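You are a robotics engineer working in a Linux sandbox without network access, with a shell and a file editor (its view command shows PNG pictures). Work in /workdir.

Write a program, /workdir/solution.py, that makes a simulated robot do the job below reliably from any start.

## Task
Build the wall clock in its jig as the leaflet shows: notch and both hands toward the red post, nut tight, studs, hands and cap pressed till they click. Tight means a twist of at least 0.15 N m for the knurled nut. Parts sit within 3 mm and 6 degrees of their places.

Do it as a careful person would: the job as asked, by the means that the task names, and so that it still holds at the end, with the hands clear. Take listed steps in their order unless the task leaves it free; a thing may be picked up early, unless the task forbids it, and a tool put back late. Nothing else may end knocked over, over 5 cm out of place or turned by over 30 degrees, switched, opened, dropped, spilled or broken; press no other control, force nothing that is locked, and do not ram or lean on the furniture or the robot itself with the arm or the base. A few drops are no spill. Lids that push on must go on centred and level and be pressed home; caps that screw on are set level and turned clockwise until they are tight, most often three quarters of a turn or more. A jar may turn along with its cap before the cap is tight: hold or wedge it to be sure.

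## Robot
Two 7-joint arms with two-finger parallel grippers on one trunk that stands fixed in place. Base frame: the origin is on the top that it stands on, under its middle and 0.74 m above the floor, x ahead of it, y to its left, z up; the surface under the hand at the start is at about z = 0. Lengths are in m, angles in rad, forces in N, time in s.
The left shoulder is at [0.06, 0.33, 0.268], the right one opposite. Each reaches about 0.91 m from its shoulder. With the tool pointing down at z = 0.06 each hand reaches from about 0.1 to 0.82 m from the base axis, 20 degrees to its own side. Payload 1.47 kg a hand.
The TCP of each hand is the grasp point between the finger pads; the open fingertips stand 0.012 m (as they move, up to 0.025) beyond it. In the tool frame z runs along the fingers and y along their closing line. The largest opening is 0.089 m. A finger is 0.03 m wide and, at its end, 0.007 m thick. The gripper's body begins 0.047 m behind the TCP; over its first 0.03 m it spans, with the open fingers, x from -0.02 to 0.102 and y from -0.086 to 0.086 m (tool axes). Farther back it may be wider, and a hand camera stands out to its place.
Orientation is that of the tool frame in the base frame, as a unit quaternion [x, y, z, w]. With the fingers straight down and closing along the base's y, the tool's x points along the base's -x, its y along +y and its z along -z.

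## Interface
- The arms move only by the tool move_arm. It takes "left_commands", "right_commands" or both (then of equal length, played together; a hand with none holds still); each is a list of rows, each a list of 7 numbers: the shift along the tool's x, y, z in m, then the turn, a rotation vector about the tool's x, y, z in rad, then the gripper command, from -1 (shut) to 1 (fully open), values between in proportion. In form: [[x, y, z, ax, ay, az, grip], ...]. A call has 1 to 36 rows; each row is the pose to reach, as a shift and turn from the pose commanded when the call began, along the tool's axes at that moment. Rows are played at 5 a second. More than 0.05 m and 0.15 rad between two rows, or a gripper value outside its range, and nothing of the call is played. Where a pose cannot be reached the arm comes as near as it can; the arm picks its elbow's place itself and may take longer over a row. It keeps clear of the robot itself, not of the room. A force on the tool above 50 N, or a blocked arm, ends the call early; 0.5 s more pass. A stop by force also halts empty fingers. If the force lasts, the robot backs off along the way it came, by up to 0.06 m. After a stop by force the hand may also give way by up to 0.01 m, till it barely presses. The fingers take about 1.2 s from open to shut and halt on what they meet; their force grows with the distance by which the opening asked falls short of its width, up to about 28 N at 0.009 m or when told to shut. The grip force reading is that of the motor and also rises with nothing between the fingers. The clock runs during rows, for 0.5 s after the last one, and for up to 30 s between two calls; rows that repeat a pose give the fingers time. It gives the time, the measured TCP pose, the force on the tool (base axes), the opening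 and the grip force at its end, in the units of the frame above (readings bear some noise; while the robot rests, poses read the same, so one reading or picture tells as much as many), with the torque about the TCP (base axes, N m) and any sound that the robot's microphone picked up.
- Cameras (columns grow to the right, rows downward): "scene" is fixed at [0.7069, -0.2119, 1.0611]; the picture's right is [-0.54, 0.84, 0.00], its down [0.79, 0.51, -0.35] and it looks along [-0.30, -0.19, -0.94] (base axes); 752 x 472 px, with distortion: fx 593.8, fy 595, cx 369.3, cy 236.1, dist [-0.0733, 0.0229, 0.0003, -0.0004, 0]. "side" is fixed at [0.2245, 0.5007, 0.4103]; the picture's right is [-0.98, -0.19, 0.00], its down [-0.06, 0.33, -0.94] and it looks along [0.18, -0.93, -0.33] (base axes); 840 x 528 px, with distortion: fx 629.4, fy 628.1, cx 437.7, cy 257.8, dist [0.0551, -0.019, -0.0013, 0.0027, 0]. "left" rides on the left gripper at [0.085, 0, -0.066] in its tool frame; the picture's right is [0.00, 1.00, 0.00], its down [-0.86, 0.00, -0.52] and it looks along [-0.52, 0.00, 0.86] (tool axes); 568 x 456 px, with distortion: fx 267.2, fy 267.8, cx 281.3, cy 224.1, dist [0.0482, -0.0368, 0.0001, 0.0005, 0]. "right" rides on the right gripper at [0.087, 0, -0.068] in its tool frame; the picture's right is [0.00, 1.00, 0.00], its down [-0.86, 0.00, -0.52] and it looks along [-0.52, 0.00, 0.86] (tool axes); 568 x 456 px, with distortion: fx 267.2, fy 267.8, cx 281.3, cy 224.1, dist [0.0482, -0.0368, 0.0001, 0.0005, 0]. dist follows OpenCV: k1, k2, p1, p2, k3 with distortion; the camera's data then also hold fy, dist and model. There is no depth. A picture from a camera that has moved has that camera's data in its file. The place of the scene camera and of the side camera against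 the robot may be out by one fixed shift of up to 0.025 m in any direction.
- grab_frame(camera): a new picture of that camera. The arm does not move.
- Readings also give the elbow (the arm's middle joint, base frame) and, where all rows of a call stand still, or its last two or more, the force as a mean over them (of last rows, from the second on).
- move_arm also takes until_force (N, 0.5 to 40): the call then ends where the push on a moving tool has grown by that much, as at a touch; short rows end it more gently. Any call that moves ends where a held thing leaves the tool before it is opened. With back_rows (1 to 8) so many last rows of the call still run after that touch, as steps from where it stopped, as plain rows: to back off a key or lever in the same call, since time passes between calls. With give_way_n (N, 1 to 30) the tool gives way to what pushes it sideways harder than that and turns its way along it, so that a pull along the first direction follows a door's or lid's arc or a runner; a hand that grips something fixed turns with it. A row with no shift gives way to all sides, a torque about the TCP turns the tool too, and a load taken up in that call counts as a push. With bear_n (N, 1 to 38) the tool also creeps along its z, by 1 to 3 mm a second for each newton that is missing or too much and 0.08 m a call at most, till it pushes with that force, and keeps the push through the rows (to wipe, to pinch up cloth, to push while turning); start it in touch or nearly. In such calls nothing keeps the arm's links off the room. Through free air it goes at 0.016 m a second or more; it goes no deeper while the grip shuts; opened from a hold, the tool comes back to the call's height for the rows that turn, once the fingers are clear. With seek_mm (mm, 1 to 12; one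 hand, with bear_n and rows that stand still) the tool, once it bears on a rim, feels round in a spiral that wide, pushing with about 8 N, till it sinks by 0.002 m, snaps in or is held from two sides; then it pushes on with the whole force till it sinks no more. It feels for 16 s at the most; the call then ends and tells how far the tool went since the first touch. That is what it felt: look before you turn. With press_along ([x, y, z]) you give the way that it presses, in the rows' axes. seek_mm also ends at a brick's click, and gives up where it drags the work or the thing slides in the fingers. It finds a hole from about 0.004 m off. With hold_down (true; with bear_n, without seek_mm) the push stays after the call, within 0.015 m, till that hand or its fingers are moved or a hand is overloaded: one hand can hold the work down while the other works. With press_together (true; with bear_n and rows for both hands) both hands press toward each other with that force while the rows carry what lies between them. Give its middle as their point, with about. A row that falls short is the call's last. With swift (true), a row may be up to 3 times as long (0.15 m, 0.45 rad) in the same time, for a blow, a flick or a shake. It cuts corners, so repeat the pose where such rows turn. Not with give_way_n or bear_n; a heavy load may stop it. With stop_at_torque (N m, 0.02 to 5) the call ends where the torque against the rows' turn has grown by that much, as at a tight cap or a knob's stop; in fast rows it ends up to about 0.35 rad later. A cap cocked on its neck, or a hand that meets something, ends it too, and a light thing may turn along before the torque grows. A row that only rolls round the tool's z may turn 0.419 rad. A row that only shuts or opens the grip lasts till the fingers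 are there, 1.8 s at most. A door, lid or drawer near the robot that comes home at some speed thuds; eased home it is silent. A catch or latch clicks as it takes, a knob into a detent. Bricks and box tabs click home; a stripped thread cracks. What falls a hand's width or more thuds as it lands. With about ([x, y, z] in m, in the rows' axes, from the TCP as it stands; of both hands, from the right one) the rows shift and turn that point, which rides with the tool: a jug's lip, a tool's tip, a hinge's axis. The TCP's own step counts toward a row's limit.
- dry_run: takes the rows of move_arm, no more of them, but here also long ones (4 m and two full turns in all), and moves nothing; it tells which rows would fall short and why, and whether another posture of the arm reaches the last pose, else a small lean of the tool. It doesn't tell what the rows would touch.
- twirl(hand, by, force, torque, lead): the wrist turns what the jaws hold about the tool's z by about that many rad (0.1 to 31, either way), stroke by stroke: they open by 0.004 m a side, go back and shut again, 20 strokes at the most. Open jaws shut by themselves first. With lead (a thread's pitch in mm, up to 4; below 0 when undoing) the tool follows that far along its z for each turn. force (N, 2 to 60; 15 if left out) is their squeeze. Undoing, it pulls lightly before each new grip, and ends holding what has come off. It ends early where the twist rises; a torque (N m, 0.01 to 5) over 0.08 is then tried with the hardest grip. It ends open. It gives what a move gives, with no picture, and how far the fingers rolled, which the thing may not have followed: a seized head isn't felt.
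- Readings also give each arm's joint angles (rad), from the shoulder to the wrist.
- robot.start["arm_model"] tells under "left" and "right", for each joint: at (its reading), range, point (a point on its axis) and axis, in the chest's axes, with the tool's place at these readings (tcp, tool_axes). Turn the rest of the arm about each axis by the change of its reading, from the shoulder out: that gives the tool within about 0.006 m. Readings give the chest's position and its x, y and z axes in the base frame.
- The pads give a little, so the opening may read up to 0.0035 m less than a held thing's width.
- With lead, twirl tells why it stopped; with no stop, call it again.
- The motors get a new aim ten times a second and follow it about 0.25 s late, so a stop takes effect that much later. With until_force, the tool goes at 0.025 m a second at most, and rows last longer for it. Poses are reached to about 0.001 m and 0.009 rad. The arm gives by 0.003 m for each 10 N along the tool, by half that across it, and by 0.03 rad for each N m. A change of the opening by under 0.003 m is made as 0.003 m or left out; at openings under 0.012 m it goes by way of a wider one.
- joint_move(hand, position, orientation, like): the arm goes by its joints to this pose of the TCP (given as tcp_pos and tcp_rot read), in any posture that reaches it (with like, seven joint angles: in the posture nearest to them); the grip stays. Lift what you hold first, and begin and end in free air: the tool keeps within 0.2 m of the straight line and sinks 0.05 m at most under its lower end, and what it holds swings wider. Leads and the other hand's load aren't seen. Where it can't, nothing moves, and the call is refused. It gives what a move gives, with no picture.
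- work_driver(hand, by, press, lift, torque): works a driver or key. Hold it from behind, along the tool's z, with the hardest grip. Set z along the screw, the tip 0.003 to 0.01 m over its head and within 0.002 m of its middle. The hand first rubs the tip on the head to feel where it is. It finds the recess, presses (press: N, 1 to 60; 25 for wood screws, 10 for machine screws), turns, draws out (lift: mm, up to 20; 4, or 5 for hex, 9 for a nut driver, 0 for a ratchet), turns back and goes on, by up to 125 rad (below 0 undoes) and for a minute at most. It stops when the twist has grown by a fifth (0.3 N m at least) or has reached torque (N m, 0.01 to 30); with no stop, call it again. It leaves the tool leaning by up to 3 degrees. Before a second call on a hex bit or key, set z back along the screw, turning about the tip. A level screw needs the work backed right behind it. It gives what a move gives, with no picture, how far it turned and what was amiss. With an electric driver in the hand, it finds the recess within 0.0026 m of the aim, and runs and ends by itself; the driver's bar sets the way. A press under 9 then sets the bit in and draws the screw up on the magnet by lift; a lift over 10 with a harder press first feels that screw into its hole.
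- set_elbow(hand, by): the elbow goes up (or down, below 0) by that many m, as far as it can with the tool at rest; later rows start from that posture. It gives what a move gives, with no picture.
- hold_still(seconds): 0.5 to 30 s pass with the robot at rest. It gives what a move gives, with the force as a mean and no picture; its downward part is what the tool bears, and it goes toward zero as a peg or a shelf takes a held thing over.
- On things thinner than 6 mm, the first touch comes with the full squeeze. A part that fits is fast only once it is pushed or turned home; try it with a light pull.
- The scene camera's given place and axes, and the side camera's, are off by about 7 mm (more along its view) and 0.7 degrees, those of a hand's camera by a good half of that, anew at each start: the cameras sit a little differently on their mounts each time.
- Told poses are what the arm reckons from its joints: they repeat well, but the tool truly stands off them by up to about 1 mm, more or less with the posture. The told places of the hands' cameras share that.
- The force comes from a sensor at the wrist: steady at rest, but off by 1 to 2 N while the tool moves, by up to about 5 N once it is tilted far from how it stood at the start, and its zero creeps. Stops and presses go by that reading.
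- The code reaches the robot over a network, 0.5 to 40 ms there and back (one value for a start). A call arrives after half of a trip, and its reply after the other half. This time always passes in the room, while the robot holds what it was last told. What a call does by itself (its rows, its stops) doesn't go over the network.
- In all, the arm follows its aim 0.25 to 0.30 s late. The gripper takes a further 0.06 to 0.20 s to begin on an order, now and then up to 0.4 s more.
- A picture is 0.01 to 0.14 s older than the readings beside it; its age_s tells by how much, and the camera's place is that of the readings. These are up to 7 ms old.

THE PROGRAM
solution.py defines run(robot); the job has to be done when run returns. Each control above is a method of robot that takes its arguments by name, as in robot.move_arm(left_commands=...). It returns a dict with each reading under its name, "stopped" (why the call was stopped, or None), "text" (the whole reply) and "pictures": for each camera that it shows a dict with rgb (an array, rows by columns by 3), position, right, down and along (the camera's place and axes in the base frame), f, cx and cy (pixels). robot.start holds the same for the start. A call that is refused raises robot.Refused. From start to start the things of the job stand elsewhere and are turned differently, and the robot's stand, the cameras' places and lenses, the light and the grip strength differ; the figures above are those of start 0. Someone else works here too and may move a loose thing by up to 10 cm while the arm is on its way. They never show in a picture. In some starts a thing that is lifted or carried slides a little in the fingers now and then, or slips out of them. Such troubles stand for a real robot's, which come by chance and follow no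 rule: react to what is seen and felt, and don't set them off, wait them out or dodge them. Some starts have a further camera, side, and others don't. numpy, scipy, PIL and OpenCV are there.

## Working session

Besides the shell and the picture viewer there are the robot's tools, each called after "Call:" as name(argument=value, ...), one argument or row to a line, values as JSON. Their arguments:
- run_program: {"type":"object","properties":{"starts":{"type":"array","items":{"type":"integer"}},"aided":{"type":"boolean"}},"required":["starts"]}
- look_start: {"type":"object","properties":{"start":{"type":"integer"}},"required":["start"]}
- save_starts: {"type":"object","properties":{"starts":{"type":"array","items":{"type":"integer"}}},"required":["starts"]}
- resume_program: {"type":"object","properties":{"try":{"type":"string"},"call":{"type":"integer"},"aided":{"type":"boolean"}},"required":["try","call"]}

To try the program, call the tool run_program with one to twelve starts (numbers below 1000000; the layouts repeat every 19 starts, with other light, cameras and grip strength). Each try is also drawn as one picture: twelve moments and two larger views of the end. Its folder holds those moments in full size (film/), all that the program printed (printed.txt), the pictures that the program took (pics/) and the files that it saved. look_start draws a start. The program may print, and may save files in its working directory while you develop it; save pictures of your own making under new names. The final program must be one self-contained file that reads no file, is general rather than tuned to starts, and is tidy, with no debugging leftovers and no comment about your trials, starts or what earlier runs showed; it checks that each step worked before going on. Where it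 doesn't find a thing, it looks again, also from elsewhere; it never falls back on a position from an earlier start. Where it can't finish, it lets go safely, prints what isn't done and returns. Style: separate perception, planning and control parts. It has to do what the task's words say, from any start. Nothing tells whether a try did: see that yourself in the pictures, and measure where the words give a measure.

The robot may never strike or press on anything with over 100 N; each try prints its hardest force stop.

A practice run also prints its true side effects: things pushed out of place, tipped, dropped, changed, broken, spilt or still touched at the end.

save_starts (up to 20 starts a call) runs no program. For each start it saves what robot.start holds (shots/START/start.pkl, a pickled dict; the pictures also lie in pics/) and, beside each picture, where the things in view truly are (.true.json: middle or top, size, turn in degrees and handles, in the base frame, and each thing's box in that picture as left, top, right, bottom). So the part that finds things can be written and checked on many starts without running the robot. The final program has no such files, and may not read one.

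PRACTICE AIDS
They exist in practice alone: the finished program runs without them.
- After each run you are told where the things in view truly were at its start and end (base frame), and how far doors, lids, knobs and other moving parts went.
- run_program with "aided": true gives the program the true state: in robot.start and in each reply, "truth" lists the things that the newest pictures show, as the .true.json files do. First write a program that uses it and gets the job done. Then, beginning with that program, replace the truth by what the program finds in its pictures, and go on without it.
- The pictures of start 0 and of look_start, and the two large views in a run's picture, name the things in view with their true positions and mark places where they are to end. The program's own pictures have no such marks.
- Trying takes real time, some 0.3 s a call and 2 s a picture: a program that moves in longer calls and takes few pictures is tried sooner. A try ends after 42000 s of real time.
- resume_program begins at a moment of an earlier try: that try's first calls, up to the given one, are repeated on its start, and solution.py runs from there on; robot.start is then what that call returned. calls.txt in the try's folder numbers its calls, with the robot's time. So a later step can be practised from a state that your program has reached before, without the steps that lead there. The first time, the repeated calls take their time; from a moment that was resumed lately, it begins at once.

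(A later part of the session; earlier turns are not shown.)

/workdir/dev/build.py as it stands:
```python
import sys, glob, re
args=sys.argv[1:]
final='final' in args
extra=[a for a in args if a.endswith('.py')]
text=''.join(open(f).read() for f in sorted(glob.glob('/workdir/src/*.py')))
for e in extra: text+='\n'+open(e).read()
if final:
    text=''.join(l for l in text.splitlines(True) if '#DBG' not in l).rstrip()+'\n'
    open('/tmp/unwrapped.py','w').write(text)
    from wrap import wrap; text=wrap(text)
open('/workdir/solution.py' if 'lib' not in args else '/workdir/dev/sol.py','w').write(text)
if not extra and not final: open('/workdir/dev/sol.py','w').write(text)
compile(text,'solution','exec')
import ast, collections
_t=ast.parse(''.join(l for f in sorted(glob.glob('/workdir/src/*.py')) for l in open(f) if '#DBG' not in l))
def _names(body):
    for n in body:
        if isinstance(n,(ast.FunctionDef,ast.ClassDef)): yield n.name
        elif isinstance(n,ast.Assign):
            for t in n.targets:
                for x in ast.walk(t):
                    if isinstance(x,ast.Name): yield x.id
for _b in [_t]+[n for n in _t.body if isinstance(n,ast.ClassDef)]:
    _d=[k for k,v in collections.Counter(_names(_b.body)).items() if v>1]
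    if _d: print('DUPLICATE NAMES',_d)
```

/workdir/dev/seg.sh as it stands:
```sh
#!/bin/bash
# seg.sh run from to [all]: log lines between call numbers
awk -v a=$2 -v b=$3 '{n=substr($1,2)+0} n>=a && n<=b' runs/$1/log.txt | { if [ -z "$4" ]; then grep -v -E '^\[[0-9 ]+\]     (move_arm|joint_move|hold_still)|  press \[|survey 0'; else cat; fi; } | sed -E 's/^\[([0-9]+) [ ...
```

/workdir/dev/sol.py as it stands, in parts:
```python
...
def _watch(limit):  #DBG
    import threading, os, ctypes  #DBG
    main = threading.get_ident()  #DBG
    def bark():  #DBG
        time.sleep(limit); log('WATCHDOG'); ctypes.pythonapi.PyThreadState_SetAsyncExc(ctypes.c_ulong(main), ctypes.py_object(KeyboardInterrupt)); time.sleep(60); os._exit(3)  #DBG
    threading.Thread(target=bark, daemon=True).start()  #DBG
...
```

Call:
resume_program(
  try="077_start308",
  call=613,
  aided=true,
)

```text
start 308: the program ran to its end; ended at 1047 s after 5 calls; force stops 36, the hardest at 80 N; side effects: none; picture: runs/078_start308/film.png
truly, at the start (base frame, m): steel hanger middle [0.252, 0.154, 0.023], turned 135.0 degrees; rubber washer middle [0.382, 0.283, 0.024], turned -135.0 degrees; poured clock face middle [0.603, 0.543, 0.043], turned -120.0 degrees; brass washer middle [0.345, 0.246, 0.023], turned -135.0 degrees; knurled nut middle [0.569, 0.292, 0.011], turned 152.0 degrees; hour stud middle [0.209, 0.096, 0.006], turned 74.0 degrees; hour stud middle [0.56, 0.366, 0.016], turned -178.0 degrees; hour stud middle [0.075, 0.138, 0.006], turned -109.0 degrees; hour stud middle [0.203, 0.412, 0.006], turned -74.0 degrees; short hour hand middle [0.403, 0.224, 0.026], turned 135.0 degrees; long minute hand middle [0.318, 0.139, 0.026], turned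 135.0 degrees; white cap middle [0.47, 0.197, 0.006], turned -157.0 degrees; parts board middle [0.315, 0.209, 0.011], turned -135.0 degrees; clock movement middle [0.498, 0.393, 0.075], turned -135.0 degrees; leaflet middle [0.694, 0.184, 0.133], turned -146.0 degrees
truly, at the end (base frame, m): steel hanger middle [0.513, 0.378, 0.062], turned -135.0 degrees; rubber washer middle [0.498, 0.392, 0.064], turned -106.0 degrees; poured clock face middle [0.498, 0.392, 0.068], turned -135.0 degrees; brass washer middle [0.498, 0.392, 0.072], turned 164.0 degrees; knurled nut middle [0.498, 0.392, 0.078], turned -111.0 degrees; hour stud middle [0.209, 0.096, 0.006], turned 74.0 degrees; hour stud middle [0.51, 0.336, 0.016], turned 150.0 degrees; hour stud middle [0.075, 0.138, 0.006], turned -109.0 degrees; hour stud middle [0.554, 0.449, 0.075], turned 115.0 degrees; short hour hand middle [0.403, 0.224, 0.026], turned 135.0 degrees; long minute hand middle [0.318, 0.139, 0.026], turned 135.0 degrees; white cap middle [0.47, 0.197, 0.006], turned -157.0 degrees; clock movement middle [0.498, 0.392, 0.075], turned -135.0 degrees; drying stand middle [0.603, 0.543, 0.02], turned -120.0 degrees; leaflet middle [0.694, 0.184, 0.133], turned -146.0 degrees; white tip cap middle [0.806, 0.731, 0.025], turned -135.0 degrees
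0.1, 0.0]
left_mean force: [-0.33, 0.08, 0.06]
left_wrist_torque: [-0.02, -0.06, 0.03]
left_gripper_width: 0.0195
left_grip_force: 0.0
left_joint angles: [-0.291, 0.225, 0.049, 2.028, -0.154, 0.798, -2.238]
left_elbow: [0.172, 0.3611, 0.5418]
right_tcp_pos: [0.2675, -0.2923, 0.5495]
right_tcp_rot: [0.306, 0.952, 0.0, 0.0]
right_wrist_force: [0.2, -0.1, -0.2]
right_mean force: [0.11, 0.04, -0.23]
right_wrist_torque: [0.0, 0.04, 0.02]
right_gripper_width: 0.0889
right_grip_force: 0.1
right_joint angles: [0.215, -0.555, -0.016, 1.55, -0.01, 2.147, -2.323]
right_elbow: [-0.047, -0.3543, 0.545]
chest position: [-0.0001, -0.0, 0.268]
chest axes: [[1.0, 0.0, 0.0], [0.0, 1.0, 0.0], [0.0, 0.0, 1.0]]
stops so far: 36, the hardest at 80 N
t: 1046.0
left_tcp_pos: [0.5703, 0.4753, 0.1483]
left_tcp_rot: [-0.499, 0.864, 0.035, 0.06]
left_wrist_force: [-0.3, 0.1, 0.1]
left_mean force: [-0.34, 0.07, 0.06]
left_wrist_torque: [-0.03, -0.05, 0.02]
left_gripper_width: 0.0244
left_grip_force: 0.2
left_joint angles: [-0.291, 0.225, 0.049, 2.028, -0.155, 0.798, -2.238]
left_elbow: [0.172, 0.3611, 0.5418]
right_tcp_pos: [0.2675, -0.2923, 0.5495]
right_tcp_rot: [0.306, 0.952, 0.0, 0.0]
right_wrist_force: [0.1, 0.0, -0.2]
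right_mean force: [0.1, 0.03, -0.23]
right_wrist_torque: [-0.01, 0.03, 0.02]
right_gripper_width: 0.0889
right_grip_force: 0.1
right_joint angles: [0.215, -0.555, -0.016, 1.55, -0.01, 2.147, -2.323]
right_elbow: [-0.047, -0.3543, 0.545]
left joints allow a turn about the tool's z of: [0.873, -6.109]
chest position: [-0.0001, -0.0, 0.268]
chest axes: [[1.0, 0.0, 0.0], [0.0, 1.0, 0.0], [0.0, 0.0, 1.0]]
stops so far: 36, the hardest at 80 N
t: 1046.8
left_tcp_pos: [0.57, 0.4754, 0.1677]
left_tcp_rot: [-0.499, 0.864, 0.035, 0.06]
left_wrist_force: [-0.7, 0.4, 0.1]
left_wrist_torque: [-0.05, -0.09, 0.01]
left_gripper_width: 0.0244
left_grip_force: 0.1
left_joint angles: [-0.293, 0.197, 0.051, 2.005, -0.147, 0.848, -2.246]
left_elbow: [0.165, 0.3591, 0.5449]
right_tcp_pos: [0.2675, -0.2923, 0.5495]
right_tcp_rot: [0.306, 0.952, 0.0, 0.0]
right_wrist_force: [0.2, 0.1, -0.2]
right_wrist_torque: [-0.02, 0.04, 0.02]
right_gripper_width: 0.0889
right_grip_force: 0.0
right_joint angles: [0.215, -0.555, -0.016, 1.55, -0.01, 2.147, -2.323]
right_elbow: [-0.047, -0.3543, 0.545]
left joints allow a turn about the tool's z of: [0.873, -5.411]
chest position: [-0.0001, -0.0, 0.268]
chest axes: [[1.0, 0.0, 0.0], [0.0, 1.0, 0.0], [0.0, 0.0, 1.0]]
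stops so far: 36, the hardest at 80 N
```

```bash
cd /workdir && echo "_LOG['to']=1" > dev/e44.py && python3 dev/build.py dev/e44.py; python3 - <<'EOF'
import re
L=[l.split() for l in open('/workdir/runs/077_start308/calls.txt')]
s=''
for a,b in zip(L,L[1:]):
    n=int(b[0])
    if 60<n<400: s+=(f' [{n}]' if n%10==0 else '')+' '+{'move_arm':'m','joint_move':'J','hold_still':'h','grab_frame':'g','dry_run':'d'}.get(b[3],b[3])+('%.1f'%(float(b[1])-float(a[1])) if b[3] in('move_arm','joint_move') else '')
print(s)
EOF
```

```text
 g J2.7 J0.9 h g m3.3 J2.2 J0.9 d [70] h g m2.7 h g m2.5 J2.9 J0.9 h g [80] J1.9 h g m2.2 J2.7 d h g m2.9 h [90] g m1.3 m2.6 m0.7 m1.4 h m1.2 m0.9 J5.8 J3.4 [100] J1.5 d m1.9 m3.0 m1.1 m1.0 J1.3 J1.8 J1.0 h [110] g J1.9 J0.9 h g h g J2.7 h g [120] J1.9 h g J5.9 h g J1.5 J1.4 h g [130] J4.9 J1.1 h g J2.4 J1.1 h g J3.0 J2.3 [140] J0.9 h g J1.0 J1.8 J1.1 h g m3.0 J1.1 [150] J2.0 d h g m2.2 h g m1.3 m1.1 m2.7 [160] m0.8 m1.4 h m1.1 m1.0 J4.6 m1.0 m1.0 J4.5 m1.0 [170] m1.0 J4.3 m1.0 m1.1 J4.6 m1.0 m1.0 J4.4 m1.0 m1.1 [180] J4.7 m0.9 m1.1 J3.9 m1.0 m1.1 J4.3 m1.0 m0.8 J4.6 [190] m1.0 m0.8 J4.7 m1.1 m0.7 J4.7 m1.0 m0.7 J4.2 m1.0 [200] m0.7 J3.9 m1.0 m0.8 J4.3 m1.1 m0.8 J5.5 J2.0 h [210] m1.6 h g J1.2 h g J1.9 h g J3.2 [220] h g h g J1.7 h g J1.0 J1.7 h [230] g J1.9 h g h g J1.9 h g J1.8 [240] h g J1.9 J1.9 h g h g J2.4 J1.7 [250] J1.8 h g J1.6 J2.3 h g J2.0 h g [260] J3.0 J2.0 h g J2.5 J2.5 h g J1.7 h [270] g J2.6 J1.7 h g J2.9 h g J3.3 h [280] g J2.5 J1.5 J1.7 h g J4.2 J0.9 h g [290] J1.8 J0.9 h g J6.4 J1.7 h g J2.2 h [300] g J4.1 J0.9 h g J1.8 J0.9 h g m3.0 [310] m1.0 J1.2 h g J1.9 J0.8 h g m3.0 m0.9 [320] J1.2 h g J1.8 J0.9 h g m3.0 m1.0 J1.2 [330] h g J1.8 J0.9 h g m2.9 m1.0 J1.2 h [340] g J1.8 J0.9 h g m3.1 m0.9 J1.2 h g [350] J1.9 J0.8 h g m3.1 m0.9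 J2.1 h g J1.8 [360] h g m2.6 J3.4 d h g m3.0 h g [370] g m1.2 m2.2 m1.4 h m1.2 m0.7 J1.9 J1.2 d [380] h m1.1 m1.2 m6.7 m0.9 m1.2 J1.3 h g J1.9 [390] h g m2.3 J1.8 d h g m2.9 h g
```

Call:
run_program(
  starts=[308,299],
  aided=true,
)

```text
start 308: the program ran to its end; ended at 186 s after 123 calls; force stops 0; side effects: none; picture: runs/079_start308/film.png
truly, at the start (base frame, m): steel hanger middle [0.252, 0.154, 0.023], turned 135.0 degrees; rubber washer middle [0.382, 0.283, 0.024], turned -135.0 degrees; poured clock face middle [0.603, 0.543, 0.043], turned -120.0 degrees; brass washer middle [0.345, 0.246, 0.023], turned -135.0 degrees; knurled nut middle [0.569, 0.292, 0.011], turned 152.0 degrees; hour stud middle [0.209, 0.096, 0.006], turned 74.0 degrees; hour stud middle [0.56, 0.366, 0.016], turned -178.0 degrees; hour stud middle [0.075, 0.138, 0.006], turned -109.0 degrees; hour stud middle [0.203, 0.412, 0.006], turned -74.0 degrees; short hour hand middle [0.403, 0.224, 0.026], turned 135.0 degrees; long minute hand middle [0.318, 0.139, 0.026], turned 135.0 degrees; white cap middle [0.47, 0.197, 0.006], turned -157.0 degrees; parts board middle [0.315, 0.209, 0.011], turned -135.0 degrees; clock movement middle [0.498, 0.393, 0.075], turned -135.0 degrees; leaflet middle [0.694, 0.184, 0.133], turned -146.0 degrees
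truly, at the end (base frame, m): steel hanger middle [0.252, 0.154, 0.023], turned 135.0 degrees; rubber washer middle [0.382, 0.283, 0.024], turned -135.0 degrees; poured clock face middle [0.603, 0.543, 0.043], turned -120.0 degrees; brass washer middle [0.345, 0.246, 0.023], turned -135.0 degrees; knurled nut middle [0.697, 0.421, 0.005], turned -103.0 degrees; hour stud middle [0.209, 0.096, 0.006], turned 74.0 degrees; hour stud middle [0.694, 0.368, 0.006], turned -175.0 degrees; hour stud middle [0.075, 0.138, 0.006], turned -109.0 degrees; hour stud middle [0.203, 0.412, 0.006], turned -74.0 degrees; short hour hand middle [0.403, 0.224, 0.026], turned 135.0 degrees; long minute hand middle [0.318, 0.139, 0.026], turned 135.0 degrees; white cap middle [0.47, 0.197, 0.006], turned -157.0 degrees; leaflet middle [0.694, 0.184, 0.133], turned -146.0 degrees; clock movement middle [0.498, 0.393, 0.075], turned -135.0 degrees; white tip cap middle [0.806, 0.731, 0.025], turned -135.0 degrees; navy tip cap middle [0.853, 0.717, 0.025], turned -135.0 degrees

start 299: the program ran to its end; ended at 225 s after 154 calls; force stops 0; side effects: none; picture: runs/079_start299/film.png
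truly, at the start (base frame, m): steel hanger middle [0.252, 0.154, 0.023], turned 135.0 degrees; rubber washer middle [0.382, 0.283, 0.024], turned -135.0 degrees; poured clock face middle [0.7, 0.596, 0.043], turned -137.0 degrees; brass washer middle [0.345, 0.246, 0.023], turned -135.0 degrees; knurled nut middle [0.458, 0.003, 0.005], turned 177.0 degrees; hour stud middle [0.188, 0.319, 0.006], turned -94.0 degrees; hour stud middle [0.199, 0.276, 0.006], turned -21.0 degrees; hour stud middle [0.465, 0.358, 0.016], turned 161.0 degrees; hour stud middle [0.502, 0.166, 0.006], turned 156.0 degrees; short hour hand middle [0.403, 0.224, 0.026], turned 135.0 degrees; long minute hand middle [0.318, 0.139, 0.026], turned 135.0 degrees; white cap middle [0.53, 0.236, 0.006], turned 6.0 degrees; clock movement middle [0.498, 0.393, 0.075], turned -135.0 degrees; leaflet middle [0.708, 0.133, 0.133], turned -135.0 degrees; parts board middle [0.315, 0.209, 0.011], turned -135.0 degrees
truly, at the end (base frame, m): steel hanger middle [0.252, 0.154, 0.023], turned 135.0 degrees; rubber washer middle [0.382, 0.283, 0.024], turned -135.0 degrees; poured clock face middle [0.7, 0.596, 0.043], turned -137.0 degrees; brass washer middle [0.345, 0.246, 0.023], turned -135.0 degrees; knurled nut middle [0.458, 0.003, 0.005], turned 177.0 degrees; hour stud middle [0.188, 0.319, 0.006], turned -94.0 degrees; hour stud middle [0.199, 0.276, 0.006], turned -21.0 degrees; hour stud middle [0.425, 0.581, 0.006], turned 14.0 degrees; hour stud middle [0.502, 0.166, 0.006], turned 156.0 degrees; short hour hand middle [0.403, 0.224, 0.026], turned 135.0 degrees; long minute hand middle [0.318, 0.139, 0.026], turned 135.0 degrees; white cap middle [0.53, 0.236, 0.006], turned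 6.0 degrees; clock movement middle [0.498, 0.393, 0.075], turned -135.0 degrees; drying stand middle [0.7, 0.595, 0.02], turned -137.0 degrees; parts board middle [0.315, 0.209, 0.011], turned -135.0 degrees
```

```bash
cd /workdir && cat > dev/e43.py <<'EOF'
def run(robot):
    _watch(600)
    print('\n'.join(l for l in robot.start['text'].split('\n') if not l.startswith(('right','chest'))))
    pickle.dump(dict(robot.start),open('start.pkl','wb'))
    for c in ('scene','side','left'):
        try: robot.grab_frame(camera=c)
        except Exception as e: print(e)
EOF
python3 dev/build.py dev/e43.py; W=150 bash dev/seg.sh 079_start308 84 123 | head -60
```

```text
95 inspect nut 2 [-0.25 -0.84 -1.43] [ 0.406 -0.496 0.766] 0.027
95 TRUTH knurled nut tool [ 0.8 -0.6 -1.6] jig [-0.8 0.9 1.5] yaw -73 tilt 37 40 [-0.002, 0.024]
96 sighting ways 6
103 relocate [0.89 0.43 1.11] [-0.340 0.999 0.827] 0.026
103 TRUTH knurled nut tool [ 1.1 -0.3 -0.4] jig [-1.1 -0.2 0.4] yaw -73 tilt 37 40 [-0.002, 0.024]
108 take: touched False short -4.88
111 held [15.87 -0.61 23.04] 24.4
122 END
```

Call:
resume_program(
  try="077_start308",
  call=164,
)

```text
start 308: the program ran to its end; ended at 240 s after 3 calls; force stops 2, the hardest at 66 N; side effects: clock mark is still touched; picture: runs/080_start308/film.png
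truly, at the start (base frame, m): steel hanger middle [0.252, 0.154, 0.023], turned 135.0 degrees; rubber washer middle [0.382, 0.283, 0.024], turned -135.0 degrees; poured clock face middle [0.603, 0.543, 0.043], turned -120.0 degrees; brass washer middle [0.345, 0.246, 0.023], turned -135.0 degrees; knurled nut middle [0.569, 0.292, 0.011], turned 152.0 degrees; hour stud middle [0.209, 0.096, 0.006], turned 74.0 degrees; hour stud middle [0.56, 0.366, 0.016], turned -178.0 degrees; hour stud middle [0.075, 0.138, 0.006], turned -109.0 degrees; hour stud middle [0.203, 0.412, 0.006], turned -74.0 degrees; short hour hand middle [0.403, 0.224, 0.026], turned 135.0 degrees; long minute hand middle [0.318, 0.139, 0.026], turned 135.0 degrees; white cap middle [0.47, 0.197, 0.006], turned -157.0 degrees; parts board middle [0.315, 0.209, 0.011], turned -135.0 degrees; clock movement middle [0.498, 0.393, 0.075], turned -135.0 degrees; leaflet middle [0.694, 0.184, 0.133], turned -146.0 degrees
truly, at the end (base frame, m): steel hanger middle [0.252, 0.154, 0.023], turned 135.0 degrees; rubber washer middle [0.382, 0.283, 0.024], turned -135.0 degrees; poured clock face middle [0.603, 0.543, 0.043], turned -120.0 degrees; brass washer middle [0.345, 0.246, 0.023], turned -135.0 degrees; knurled nut middle [0.71, 0.407, 0.005], turned -103.0 degrees; hour stud middle [0.209, 0.096, 0.006], turned 74.0 degrees; hour stud middle [0.509, 0.336, 0.016], turned 151.0 degrees; hour stud middle [0.075, 0.138, 0.006], turned -109.0 degrees; hour stud middle [0.203, 0.412, 0.006], turned -74.0 degrees; short hour hand middle [0.403, 0.224, 0.026], turned 135.0 degrees; long minute hand middle [0.318, 0.139, 0.026], turned 135.0 degrees; white cap middle [0.47, 0.197, 0.006],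 turned -157.0 degrees; clock movement middle [0.498, 0.393, 0.075], turned -135.0 degrees; parts board middle [0.315, 0.209, 0.011], turned -135.0 degrees; leaflet middle [0.694, 0.184, 0.133], turned -146.0 degrees
t: 240.2
left_tcp_pos: [0.5017, 0.3219, 0.0389]
left_tcp_rot: [0.849, 0.528, 0.011, -0.006]
left_wrist_force: [1.3, -0.8, -1.3]
left_wrist_torque: [0.08, -0.01, -0.02]
left_gripper_width: 0.012
left_grip_force: 28.1
left_joint angles: [0.056, 0.243, -0.03, 2.363, -0.03, 0.524, 1.164]
left_elbow: [0.181, 0.3248, 0.5401]
left joints allow a turn about the tool's z of: [4.887, -2.618]
stops so far: 2, the hardest at 66 N
stopped in row 3 (left hand): the force on the tool passed its limit at 59 N (the readings are from after the stop); the commanded pose is now the measured one
```

Call:
resume_program(
  try="077_start308",
  call=165,
)

```text
start 308: the program ran to its end; ended at 245 s after 3 calls; force stops 2, the hardest at 63 N; side effects: clock mark is still touched; picture: runs/081_start308/film.png
truly, at the start (base frame, m): steel hanger middle [0.252, 0.154, 0.023], turned 135.0 degrees; rubber washer middle [0.382, 0.283, 0.024], turned -135.0 degrees; poured clock face middle [0.603, 0.543, 0.043], turned -120.0 degrees; brass washer middle [0.345, 0.246, 0.023], turned -135.0 degrees; knurled nut middle [0.569, 0.292, 0.011], turned 152.0 degrees; hour stud middle [0.209, 0.096, 0.006], turned 74.0 degrees; hour stud middle [0.56, 0.366, 0.016], turned -178.0 degrees; hour stud middle [0.075, 0.138, 0.006], turned -109.0 degrees; hour stud middle [0.203, 0.412, 0.006], turned -74.0 degrees; short hour hand middle [0.403, 0.224, 0.026], turned 135.0 degrees; long minute hand middle [0.318, 0.139, 0.026], turned 135.0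 degrees; white cap middle [0.47, 0.197, 0.006], turned -157.0 degrees; parts board middle [0.315, 0.209, 0.011], turned -135.0 degrees; clock movement middle [0.498, 0.393, 0.075], turned -135.0 degrees; leaflet middle [0.694, 0.184, 0.133], turned -146.0 degrees
truly, at the end (base frame, m): steel hanger middle [0.252, 0.154, 0.023], turned 135.0 degrees; rubber washer middle [0.382, 0.283, 0.024], turned -135.0 degrees; poured clock face middle [0.603, 0.543, 0.043], turned -120.0 degrees; brass washer middle [0.345, 0.246, 0.023], turned -135.0 degrees; knurled nut middle [0.71, 0.407, 0.005], turned -103.0 degrees; hour stud middle [0.209, 0.096, 0.006], turned 74.0 degrees; hour stud middle [0.509, 0.336, 0.016], turned 150.0 degrees; hour stud middle [0.075, 0.138, 0.006], turned -109.0 degrees; hour stud middle [0.203, 0.412, 0.006], turned -74.0 degrees; short hour hand middle [0.403, 0.224, 0.026], turned 135.0 degrees; long minute hand middle [0.318, 0.139, 0.026], turned 135.0 degrees; white cap middle [0.47, 0.197, 0.006], turned -157.0 degrees; clock movement middle [0.498, 0.393, 0.075], turned -135.0 degrees; parts board middle [0.315, 0.209, 0.011], turned -135.0 degrees; leaflet middle [0.694, 0.184, 0.133], turned -146.0 degrees
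t: 244.8
left_tcp_pos: [0.5015, 0.3216, 0.0389]
left_tcp_rot: [0.856, 0.516, 0.013, -0.002]
left_wrist_force: [1.6, -1.1, -1.7]
left_wrist_torque: [-0.03, -0.07, -0.05]
left_gripper_width: 0.012
left_grip_force: 28.1
left_joint angles: [0.052, 0.239, -0.028, 2.374, -0.023, 0.51, 1.129]
left_elbow: [0.18, 0.3248, 0.5401]
stops so far: 3, the hardest at 66 N
stopped (left hand): the force on the tool passed its limit at 63 N (the readings are from after the stop); the commanded pose is now the measured one
```

```bash
cd /workdir && cat > dev/calls.py <<'EOF'
import sys
L=[l.split() for l in open(f'/workdir/runs/{sys.argv[1]}/calls.txt')]
s=''
for a,b in zip(L,L[1:]):
    n=int(b[0])
    if int(sys.argv[2])<=n<int(sys.argv[3]): s+=(f' [{n}]' if n%10==0 else '')+' '+{'move_arm':'m','joint_move':'J','hold_still':'h','grab_frame':'g','dry_run':'d'}.get(b[3],b[3])+('%.1f'%(float(b[1])-float(a[1])) if b[3] in('move_arm','joint_move') else '')
print(s)
EOF
python3 dev/calls.py 077_start299 60 420; grep -v "move_arm\|joint_move\|hold_still\|survey" runs/079_start299/log.txt | cut -c1-170 | tail -42
```

```text
 [60] J1.1 J3.4 J0.9 h g m3.9 J2.6 J0.9 d m1.2 [70] m4.4 m4.2 m1.9 J1.2 h g J2.0 h g h [80] g J1.9 h g J2.0 h g J2.2 h g [90] J3.2 h g J1.4 J0.9 h g J3.8 J0.9 h [100] g J1.9 J0.9 h g m3.2 m1.2 J1.1 h g [110] J2.0 J0.9 h g m3.6 m1.4 J1.3 h g J1.9 [120] J0.9 h g m3.4 J2.1 J0.9 d m1.2 m4.9 m4.1 [130] m2.0 J1.2 h g J1.8 h g h g J2.8 [140] h g J2.0 h g J3.3 h g J3.3 h [150] g J1.8 J1.0 h g J3.1 J0.9 h g J1.1 [160] J1.7 h g m3.2 m1.4 J1.9 h g J1.1 J1.7 [170] h g m3.1 m1.4 J2.0 h g J1.0 J1.7 h [180] g m3.2 m1.4 J1.9 h g J1.0 J1.7 h g [190] m3.3 m1.3 J1.9 h g J1.1 J1.7 h g m3.3 [200] m1.4 J1.9 h g J1.1 J1.7 h g m3.2 m1.4 [210] J1.6 h g J1.9 h g m1.9 J2.3 d h [220] g m2.9 h g g m1.2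 m2.1 m1.2 h m1.2 [230] m0.8 J1.8 d h m1.1 m1.2 m6.7 m1.2 m1.1 J1.3 [240] h g J2.1 h g m1.3 J1.8 m1.2 m3.4 m1.4 [250] m0.9 m1.4 m1.2 J1.4 h g J2.0 h g m2.2 [260] J2.4 d h g m2.9 h g g m1.2 m1.2 [270] m2.2 m1.8 m1.2 m1.1 h m1.1 m0.8 J1.1 J2.1 d [280] h g h m2.0 m1.2 m6.8 m0.9 m1.2 J1.3 h [290] g J2.0 h g J5.1 h g J2.0 h g [300] g m1.1 J2.2 J0.9 d m2.7 m3.2 m1.4 h m1.6 [310] m3.5 h g m1.2 m7.5 m1.0 m1.7 m1.2 J1.6 J1.4 [320] h g J1.9 h g m2.4 J3.0 d h g [330] m2.9 h g m1.2 m1.2 m1.2 m1.1 m2.2 m1.4 h [340] m1.1 m0.8 J1.5 d h m1.2 m1.2 m1.1 m1.2 m1.2 [350] m5.2 m6.6 m0.9 m1.2 J1.4 h g J1.8 h g [360] J1.9 J0.8 h g J1.8 h g m1.6 J1.2 d [370] h g m2.9 h g m1.3 m1.1 m2.7 m0.8 m1.6 [380] h m1.3 m1.0 J2.1 J1.4 d h m2.0 m1.2 m1.1 [390] m1.2 m6.4 m1.2 m0.7 twirl m0.8 twirl m0.8 twirl m0.8 [400] twirl m0.7 twirl m1.4 h m1.2 m1.2 m1.3 J1.3 h [410] g J1.8 h g J1.3 h g J2.1 h g
[0 0 1] no path False
[18 25 20] calib [-0.09  4.32 -1.52] [-0.0286 -0.4595 -0.0127] [498.03 392.61   0.  ] -45.216477782905876 0.9331960360233484
[49 74 52] calib [-0.22  4.28 -1.5 ] [-0.0009 -0.3345 -0.238 ] [498.   392.47   0.  ] -44.95739109047166 0.8948028876511299
[49 74 53] leaflet [238.33 -26.     0.  ] 0.624633431085044
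[49 74 54] board [   0.11 -259.95    0.  ] 0.054590815391678045 0.7524390243902439
[49 74 54] face [ -0.64 286.    46.99] -1.6125954119298114 0.952837140751658
[49 74 57] found nut [458.     3.     5.18] [ 0.0284 -0.0055  0.9996] 0.02237673970715304
[49 74 58] found stud [462.15 358.51  16.19] [-0.9501  0.3099 -0.035 ] 0.028283362014064294
[49 74 60] found stud [499.76 167.19   6.91] [-0.8961  0.4433 -0.0223] 0.03953833590763762
[49 74 61] found stud [187.82 316.28   6.29] [-0.0656 -0.9972 -0.0358] 0.05751489427020367
[49 74 62] found stud [200.98 274.55   7.08] [ 0.9322 -0.3606 -0.0307] 0.05807801919879645
[49 74 63] found cap [530.42 235.97   5.5 ] [0. 0. 1.] 0.0
[49 74 63] missing []
[49 74 63] STEP 1 making room
[56 96 78] face [ -0.86 286.02  46.95] [-0.0314 -0.0581 -1.623 ] 0.8787375415282392
[56 96 78]     TRUTH poured clock face minus expected: tool [ 0.4 -0.6  1. ] jig [-0.   0.7 -1. ] yaw 0 tilt 0 0 [0.04, 0.046]
[56 96 79] pinch 180.0 1 [0.0797 0.083  0.0864 0.0905 0.0923]
[65 108 88] inspect stud 2 [0.32 0.4  0.1 ] [-0.9353  0.3522 -0.0348] 0.045250106734113324
[65 108 88]     TRUTH hour stud minus expected: tool [ 0.1 -0.3  0.4] jig [-0.3 -0.1 -0.4] yaw -79 tilt 92 92 [0.01, 0.022]
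[69 115 94] DRAG stud 8 [-25.99 -14.98   0.  ] lean 17.188733853924703 inf
[79 132 105] inspect stud 2 [ -4.31  -8.09 -24.37] [-0.0307 -0.0532 -0.9981] 1.0
[79 132 105]     TRUTH hour stud minus expected: tool [ -3.4  35.7 -20.9] jig [26.5 24.  21.1] yaw 146 tilt 92 176 [0.009, 0.023]
[90 147 118] found stud [461.67 357.73  16.73] [-0.9446  0.3261 -0.0365] 0.03733162016401805
[90 147 118] missing []
[97 155 125] inspect stud 2 [ 0.36 -0.53  0.27] [-0.9535  0.2996 -0.0337] 0.04064129251497805
[97 155 125]     TRUTH hour stud minus expected: tool [-0.5 -0.2  1.2] jig [-0.4  0.6 -1.1] yaw -35 tilt 92 92 [0.009, 0.023]
[104 162 131] inspect stud 2 [ 0.18 -0.22  0.66] [-0.9501  0.3097 -0.0369] 0.03707676280050215
[104 162 131]     TRUTH hour stud minus expected: tool [-0.3 -0.8  1.8] jig [-0.7  0.6 -1.8] yaw -33 tilt 92 92 [0.009, 0.023]
[105 165 133] sighting ways 4
[113 172 139] relocate [-0.69  0.86 -1.21] [ 0.2439  0.5293 -1.8397] 0.028578359866379792
[113 172 139]     TRUTH hour stud minus expected: tool [0.6 0.  0.6] jig [ 0.4  0.5 -0.6] yaw -39 tilt 92 92 [0.009, 0.023]
[115 176 141]   take: touched True short 0.92
[120 182 145] RAISED the fingers missed the stud
[120 182 145] TROUBLE making room
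[128 190 152] inspect stud 2 [ 1.68  1.2  -0.59] [-0.994   0.0916 -0.0598] 0.10500364724371779
[128 190 152]     TRUTH hour stud minus expected: tool [ 0.1 -0.1  1.2] jig [ 0.   0.2 -1.2] yaw 11 tilt 92 93 [0.009, 0.023]
[129 193 154] sighting ways 4
[137 202 161] relocate [-0.24  0.33 -1.3 ] [-0.2159  0.7076  4.6763] 0.026773618800754042
[137 202 161]     TRUTH hour stud minus expected: tool [ 0.3  0.2 -0. ] jig [0.3 0.2 0. ] yaw 15 tilt 92 93 [0.009, 0.023]
[139 206 163]   take: touched True short -1.08
[142 209 165]   held [17.81  1.95 21.84] 11.7
[153 225 179] END
```

```bash
cd /workdir && ls runs | tr '\n' ' '; echo; for r in 067_start280 065_start261 056_start242; do echo == $r; sed -n '/STEP 1 /,/STEP 2 /p' runs/$r/log.txt | grep -v "move_arm\|joint_move\|hold_still\|survey\|face" | cut -c1-150; done; W=170 bash dev/seg.sh 079_start299 66 74 all;  W=170 bash dev/seg.sh 079_start299 113 121 all
```

```text
045_start102 045_start106 045_start108 055_start211 055_start212 055_start214 055_start215 055_start216 055_start217 055_start218 055_start220 055_start222 055_start224 055_start225 055_start226 056_start228 056_start229 056_start230 056_start232 056_start235 056_start238 056_start240 056_start241 056_start242 056_start243 056_start245 056_start246 057_start228 058_start228 059_start247 059_start248 059_start249 059_start250 059_start251 059_start252 059_start253 059_start254 059_start255 059_start256 059_start257 059_start258 062_start254 064_start254 065_start259 065_start260 065_start261 065_start262 065_start263 065_start264 065_start265 065_start266 065_start267 065_start268 065_start269 065_start270 066_start266 067_start271 067_start272 067_start273 067_start274 067_start275 067_start276 067_start277 067_start278 067_start279 067_start280 067_start281 067_start282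 071_start253 072_start283 073_start295 073_start296 073_start297 073_start298 075_start253 076_start253 077_start299 077_start300 077_start301 077_start302 077_start303 077_start304 077_start305 077_start306 077_start307 077_start308 077_start309 077_start310 078_start308 079_start299 079_start308 080_start308 081_start308 
== 067_start280
[52 79 147] STEP 1 making room
[59 105 184] pinch 180.0 1 [0.1047 0.1064 0.1097 0.1132 0.1174]
[67 115 202] inspect stud 2 [0.56 0.6  0.39] [-0.9261  0.3736 -0.0534] 0.0631844934119462
[68 119 206] sighting ways 1
[75 125 211] relocate [ 0.17 -0.07  0.53] [-0.2233 -0.6029 -0.345 ] 0.08171657055089566
[79 132 215]   take: touched True short -2.78
[82 135 217]   held [-12.91  -1.8   18.46] 15.6
[92 152 236] STEP 2 measuring the shaft
== 065_start261
[52 79 143] STEP 1 making room
[59 103 176] pinch 180.0 1 [0.0817 0.0846 0.088  0.0918 0.0943]
[67 113 189] inspect stud 2 [0.18 0.23 0.54] [-0.9338  0.3553 -0.042 ] 0.04758883565673992
[68 116 192] sighting ways 4
[75 122 199] relocate [-0.49 -0.28 -0.88] [-0.0858  0.0519  2.3463] 0.019362578182010128
[77 126 201]   take: touched True short 1.32
[80 129 204]   held [13.2   2.39 24.17] 15.6
[89 146 227] STEP 2 measuring the shaft
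== 056_start242
[49 75 152] STEP 1 making room
[56 102 185] pinch 180.0 1 [0.1048 0.1068 0.1102 0.1136 0.1177]
[64 112 196] inspect stud 2 [-0.39  0.21 -0.41] [-0.9307  0.364  -0.0365] 0.05839822943511001
[65 114 198] sighting ways 2
[73 124 205] relocate [0.82 0.21 1.23] [-0.3679 -0.7569  1.8356] 0.0802379442122568
[76 128 207]   take: touched True short 3.72
[77 129 208] RAISED the fingers met something above the stud
[77 129 208] TROUBLE making room
[86 141 220] inspect stud 2 [ 0.38 -0.35  1.03] [-0.9477  0.3153 -0.0486] 0.039644088109935915
[87 144 225] sighting ways 4
[94 152 231] relocate [-0.56  0.01 -1.38] [ 0.2152  0.5662 -0.5239] 0.02184857253406484
[97 157 233]   take: touched True short 1.92
[102 163 237] RAISED the fingers missed the stud
[102 163 237] TROUBLE making room
[110 171 247] inspect stud 2 [ 1.32 -1.79 -1.48] [-0.9991 -0.0326 -0.028 ] 0.04157592476281239
[111 174 250] sighting ways 3
[118 180 255] relocate [ 0.3  -0.31 -1.21] [-0.0063  0.5418 -0.4069] 0.01572601625391668
[120 184 257]   take: touched True short -1.28
[123 187 259]   held [17.17  1.83 23.43] 11.6
[131 200 275] STEP 2 measuring the shaft
66 move_arm p [462.6 313.2 86.3] F [0.4 0.4 0.2] w 0.0 
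67 joint_move p [457.4 354.2 115.4] F [ 0.3 -0.2 -0.3] w 0.0 
68 joint_move p [458. 354. 75.5] F [ 0.2 0. -0.1] w 0.0 
69 DRAG stud 8 [-25.99 -14.98 0. ] lean 17.188 inf
70 move_arm p [457.3 354.1 65.9] F [ 0.3 -0.2 0.1] w 0.0 
71 move_arm {'until_force': 2.5} p [458.3 354.2 49.7] OFF [-0.82 0.37 -4.82] 0.005 F [ 0.2 -0.4 0.3] w 0.0 stopped in row 20 (left hand): touch
72 move_arm {'bear_n': 2.5, 'press_along': [0.295, -1.169e-16, 0.955]} p [428.7 361.5 43. ] OFF [1.85 0.26 6.44] 0.005 F [ 1.6 -0.4 0.8] w 0.0 
73 move_arm {'until_force': 8} p [428.9 361.9 75.6] F [ 0.2 -0.2 -0.4] w 0.0 
74 joint_move p [410. 353.3 95.4] F [-0.1 -0.1 0. ] w 0.0 
113 relocate [-0.69 0.86 -1.21] [ 0.243 0.529 -1.839] 0.028
113 TRUTH hour stud tool [0.6 0. 0.6] jig [ 0.4 0.5 -0.6] yaw -39 tilt 92 92 [0.009, 0.023]
114 move_arm p [448.4 357.3 55. ] F [0.2 0.1 0.2] w 20.1 
115 move_arm {'until_force': 2.5} p [448.4 357.4 41. ] OFF [-0.18 -0.11 -5.92] 0.005 F [-0.2 -0.1 0.5] w 20.1 stopped in row 10 (left hand): touch
115 take: touched True short 0.92
116 move_arm p [448.6 357.4 41.9] F [0.1 0.2 0. ] w 20.1 
117 move_arm p [450.2 357.5 45.5] OFF [ 1.62 -0.12 -3.5 ] 0.010 F [-1.3 0. 7.4] w 0.0 
118 hold_still {'seconds': 0.5} p [450.3 357.5 45.5] F [-0.8 -0.1 6.8] w 0.0 
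119 move_arm p [450.1 357.5 45.6] F [-0.1 0. 0.3] w 20.1 
120 move_arm p [447.7 357. 71.5] OFF [-0.9 0.25 3.58] 0.008 F [ 0.3 -0.2 -0.1] w 20.1 
120 RAISED the fingers missed the stud
120 TROUBLE making room
121 move_arm p [447.5 356.8 155.5] F [0.1 0.3 0.1] w 20.1 
```

```bash
cd /workdir && cat src/10_models.py | sed -n 1,225p; sed -n '/^def gripper_balls/,/^class/p' src/30_planning.py
```

```text
# ----------------------------------------------------------------------------------------------------------------------
# Dimensions. The jig's frame lies on the table under the shaft, with x toward the red post.
# ----------------------------------------------------------------------------------------------------------------------

PLATE_LOW, PLATE_HIGH = (-0.07, -0.07, 0.0), (0.115, 0.07, 0.01)
POSTS = [(x, y) for x in (-0.055, 0.055) for y in (-0.055, 0.055)]
POST_RADIUS, POST_TOP = 0.0059, 0.0663
RED_POST, RED_POST_RADIUS, RED_POST_TOP = (0.098, 0.0), 0.0039, 0.08
HOUSING_HALF, POCKET_HALF, HOUSING_TOP = 0.0358, 0.0288, 0.057
MOVEMENT_HALF, MOVEMENT_TOP = 0.028, 0.061
SHAFT_STEPS = [(0.004, 0.085), (0.0027, 0.093), (0.0018, 0.1), (0.0012, 0.105)]  # radius and top of each step
SHAFT_TIP = SHAFT_STEPS[-1][1]

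BOARD_HALF, BOARD_TOP, RIDGE_TOP = (0.08, 0.125), 0.014, 0.022
BOARD_HOLES = [(-0.058, y) for y in (0.052, 0.0, -0.052, -0.104)]
RIDGES = [((0.052, y), 0.003) for y in (0.102, 0.058, -0.01, -0.052)]  # middle and half width; all are 0.036 long
RIDGES += [((-0.005, y), 0.005) for y in (0.1, 0.048)] + [((-0.005, y), 0.003) for y in (-0.063, -0.103)]

FACE_RADIUS, FACE_THICKNESS = 0.1, 0.006
NOTCH_ROOT, NOTCH_HALF_WIDTH = 0.093, 0.005
STUD_HOLES = [0.08 * heading(quarter * np.pi / 2) for quarter in range(4)]
STAND_RADIUS, STAND_TOP = 0.045, 0.04

LEAFLET_HALF_WIDTH, LEAFLET_TOP, LEAFLET_SLOPE = 0.21, 0.265, 0.62  # its frame lies under its lower edge


@dataclass(frozen=True)
class Part:
    """A part that goes on the shaft. Its frame lies in its underside, at the hole, with x toward its long end."""
    name: str
    radius: float
    hole: float
    height: float
    seat: float  # height of its underside in the finished clock
    slot: tuple = None  # x, y and yaw on the parts board
    tips: float = 0.0  # how high above its underside the fingertips should stand
    blade: tuple = ()  # half of the outline of its long end
    grips: tuple = (0.0,)  # the places along its x where it can be taken, the best first
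    straight: bool = False  # whether it is taken by straight flanks rather than by a round hub

    @property
    def middle(self):
        return np.array([np.mean([x for x, _ in self.blade]) if self.blade else 0.0, 0.0, self.height / 2])

    @property
    def corners(self):
        hub = [self.radius * heading(angle) + z * Z for angle in np.arange(12) * np.pi / 6 for z in (0, self.height)]
        return np.array(hub + [(x, side * y, z) for x, y in self.blade for side in (-1, 1) for z in (0, 0.002)])

    @property
    def edge_points(self):
        return np.r_[self.corners[:24], np.linspace(self.corners[24:-4], self.corners[28:], 13).reshape(-1, 3)]

    def underside(self, pose):
        return place(pose, self.corners)[:, 2].min()

    def margin(self, x, y):
        """About how far points in its plane lie outside its outline."""
        margin = np.hypot(x, y) - self.radius
        if not self.blade:
            return margin
        xs, ys = zip(*self.blade)
        return np.minimum(margin, np.max([np.abs(y) - np.interp(x, xs, ys), xs[0] - x, x - xs[-1]], 0))


HANGER = Part("hanger", 0.01, 0.0043, 0.002, 0.061, (-0.005, -0.062, -np.pi / 2), -0.002,
              ((-0.01, 0.004), (-0.004, 0.01), (0.046, 0.01), (0.052, 0.004)), (0.021, 0.032, 0.044, 0.008), True)
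RUBBER = Part("rubber washer", 0.0105, 0.0044, 0.003, 0.063, (-0.005, 0.1, 0.0), -0.002)
BRASS = Part("brass washer", 0.01, 0.0043, 0.002, 0.072, (-0.005, 0.048, 0.0), -0.003)
NUT = Part("nut", 0.0125, 0.004, 0.009, 0.074)
HOUR = Part("hour hand", 0.007, 0.0026, 0.007, 0.086, (0.052, 0.09, -np.pi / 2), 0.001,
            ((-0.015, 0.0043), (0.004, 0.003), (0.036, 0.0055), (0.051, 0.0)))
MINUTE = Part("minute hand", 0.007, 0.00175, 0.007, 0.093, (0.052, -0.02, -np.pi / 2), 0.001,
              ((-0.015, 0.0043), (0.004, 0.003), (0.05, 0.004), (0.071, 0.0)))
CAP = Part("cap", 0.0065, 0.0015, 0.011, 0.1)
FACE = Part("clock face", FACE_RADIUS, 0.0046, FACE_THICKNESS, 0.066)
BOARD_PARTS = (HANGER, RUBBER, BRASS, HOUR, MINUTE)
SKEW_LIMIT = np.radians(5.5)


@dataclass(frozen=True)
class Body:
    """A small turned part that lies about loose: convex pieces, each given as rings of radius and height."""
    name: str
    pieces: tuple
    blade = ()

    def rings(self, piece):
        angles = np.arange(24) * np.pi / 12
        return np.array([(radius * np.cos(angle), radius * np.sin(angle), z) for radius, z in piece for angle in angles])

    @property
    def corners(self):
        return np.concatenate([self.rings(piece) for piece in self.pieces])

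    def underside(self, pose):
        return place(pose, self.corners)[:, 2].min()

    @property
    def width(self):
        return 2 * max(radius for radius, _ in self.pieces[0])

    @property
    def height(self):
        return max(z for _, z in self.pieces[0])

    @property
    def middle(self):
        return self.height / 2 * Z

    @property
    def reach(self):
        return max(np.hypot(radius, z - self.middle[2]) for piece in self.pieces for radius, z in piece)


STUD_PIN = 0.006
STUD_BODY = Body("stud", (((0.006, 0.0), (0.006, 0.0088), (0.0048, 0.01), (0.005, 0.0012)),
                          ((0.0024, 0.0), (0.0024, -0.0046), (0.0013, -0.006))))
NUT_BODY = Body("nut", (((0.0125, 0.0), (0.0125, 0.009)),))
CAP_BODY = Body("cap", (((0.0065, 0.0), (0.0065, 0.009), (0.0045, 0.011), (0.005, 0.002)),))
BODIES = {NUT: NUT_BODY, CAP: CAP_BODY}


@dataclass(eq=False)
class Item:
    """A loose part and where it lies."""
    body: Body
    pose: np.ndarray
    attempts: int = 0

    @property
    def centre(self):
        return place(self.pose, self.body.middle)

    @property
    def axis(self):
        return self.pose[:3, 2]

    @property
    def ball(self):
        return Ball(self.centre, self.body.reach)


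@dataclass
class Load:
    """What the hand holds: a Part or a Body, its pose in the tool frame, the opening, and where the tool took it."""
    thing: object
    held: np.ndarray
    width: float
    origin: np.ndarray

    def balls(self):
        """Spheres that fill it, in the tool frame."""
        thing = self.thing
        if isinstance(thing, Body):
            rows = [(0, 0, thing.height / 2, thing.height / 2)]
        elif thing.blade:
            rows = [(x, 0, 0.003, 0.004) for x in np.arange(thing.blade[0][0], thing.blade[-1][0], 0.008)]
        else:
            rows = []
        rows = np.reshape(rows, (-1, 4))
        return np.c_[place(self.held, rows[:, :3]), rows[:, 3]]


CAMERA_PLACE, CAMERA_SLANT = (0.086, 0.0, -0.067), 0.543  # in the tool frame; it looks past the fingertips
POLE_LEAN = 0.255  # of the pole on the robot's trunk, backward
FULL_OPENING = 0.089
FINGER_HALF_WIDTH, FINGER_THICKNESS = 0.015, 0.007


def fingertip(opening):
    """How far the fingertips stand beyond the TCP."""
    return float(np.interp(opening, [0, 0.008, 0.025, 0.04, 0.06, 0.089], [0.0244, 0.025, 0.0252, 0.0241, 0.021, 0.0124]))


def gripper_balls(opening):
    """Spheres that fill the gripper, in the tool frame; those of the fingers come first."""
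    tip, half = fingertip(opening), opening / 2
    rows = []
    for side, (back, radius) in itertools.product((-1, 1), ((0.003, 0.0035), (0.009, 0.0035), (0.018, 0.006),
                                                           (0.027, 0.006), (0.036, 0.006), (0.045, 0.008))):
        rows += [(x, side * (half + radius), tip - back, radius)
                 for x in np.linspace(-1, 1, 6 if radius < 0.005 else 4) * (FINGER_HALF_WIDTH - 0.85 * radius)]
    joint, knuckle = np.array([half + 0.01, tip - 0.055]), np.array([0.043 + 0.362 * opening, -0.043 - 0.36 * opening])
    for side, x, share in itertools.product((-1, 1), (-0.006, 0.006), np.linspace(0, 1, 4)):
        y, z = joint + share * (knuckle - joint)
        rows.append((x, side * y, z, 0.01))
    rows += [(x, y, -0.063, 0.013) for x in (-0.01, 0.01) for y in (-0.036, -0.012, 0.012, 0.036)]
    rows += [(0, y, z, 0.028) for y in (-0.021, 0.021) for z in (-0.085, -0.11, -0.135)]
    rows += [(-0.043, y, z, 0.012) for y in (-0.007, 0.007) for z in (-0.093, -0.117)]
    rows += [(0.087, 0, -0.087, 0.023), (0.058, 0, -0.112, 0.012)]
    rows += [(0, 0, -0.17, 0.04), (0, 0, -0.215, 0.042), (0, 0, -0.262, 0.046)]
    return np.array(rows)


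def jig_solids(jig):
    return [Box.spanning(jig, PLATE_LOW, PLATE_HIGH),
            Box.spanning(jig, (-HOUSING_HALF, -HOUSING_HALF, 0), (HOUSING_HALF, HOUSING_HALF, HOUSING_TOP)),
            Box.spanning(jig, (-MOVEMENT_HALF, -MOVEMENT_HALF, 0), (MOVEMENT_HALF, MOVEMENT_HALF, MOVEMENT_TOP)),
            Column(jig[:2, 3], 0.004, 0, SHAFT_TIP),
            Column(place(jig, (*RED_POST, 0)), RED_POST_RADIUS, 0, RED_POST_TOP),
            *[Column(place(jig, (*post, 0)), POST_RADIUS, 0, POST_TOP) for post in POSTS]]


def board_solids(board):
    return [Box.spanning(board, (-BOARD_HALF[0], -BOARD_HALF[1], 0), (*BOARD_HALF, BOARD_TOP)),
            *[Box.spanning(board, (x - 0.018, y - half, 0), (x + 0.018, y + half, RIDGE_TOP)) for (x, y), half in RIDGES]]


def on_its_rim(pose):
    return bool(abs(pose[2, 2]) < 0.6)


def face_solid(face):
    return Column(face[:2, 3], FACE_RADIUS, face[2, 3] - FACE_THICKNESS, face[2, 3])


def part_solids(part, pose):
    solids = [Column(pose[:2, 3], part.radius, pose[2, 3], pose[2, 3] + part.height)]
    if part.blade:
        xs, ys = zip(*part.blade)
        solids.append(Box.spanning(pose, (min(xs), -max(ys), 0), (max(xs), max(ys), 0.002)))
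    return solids
```

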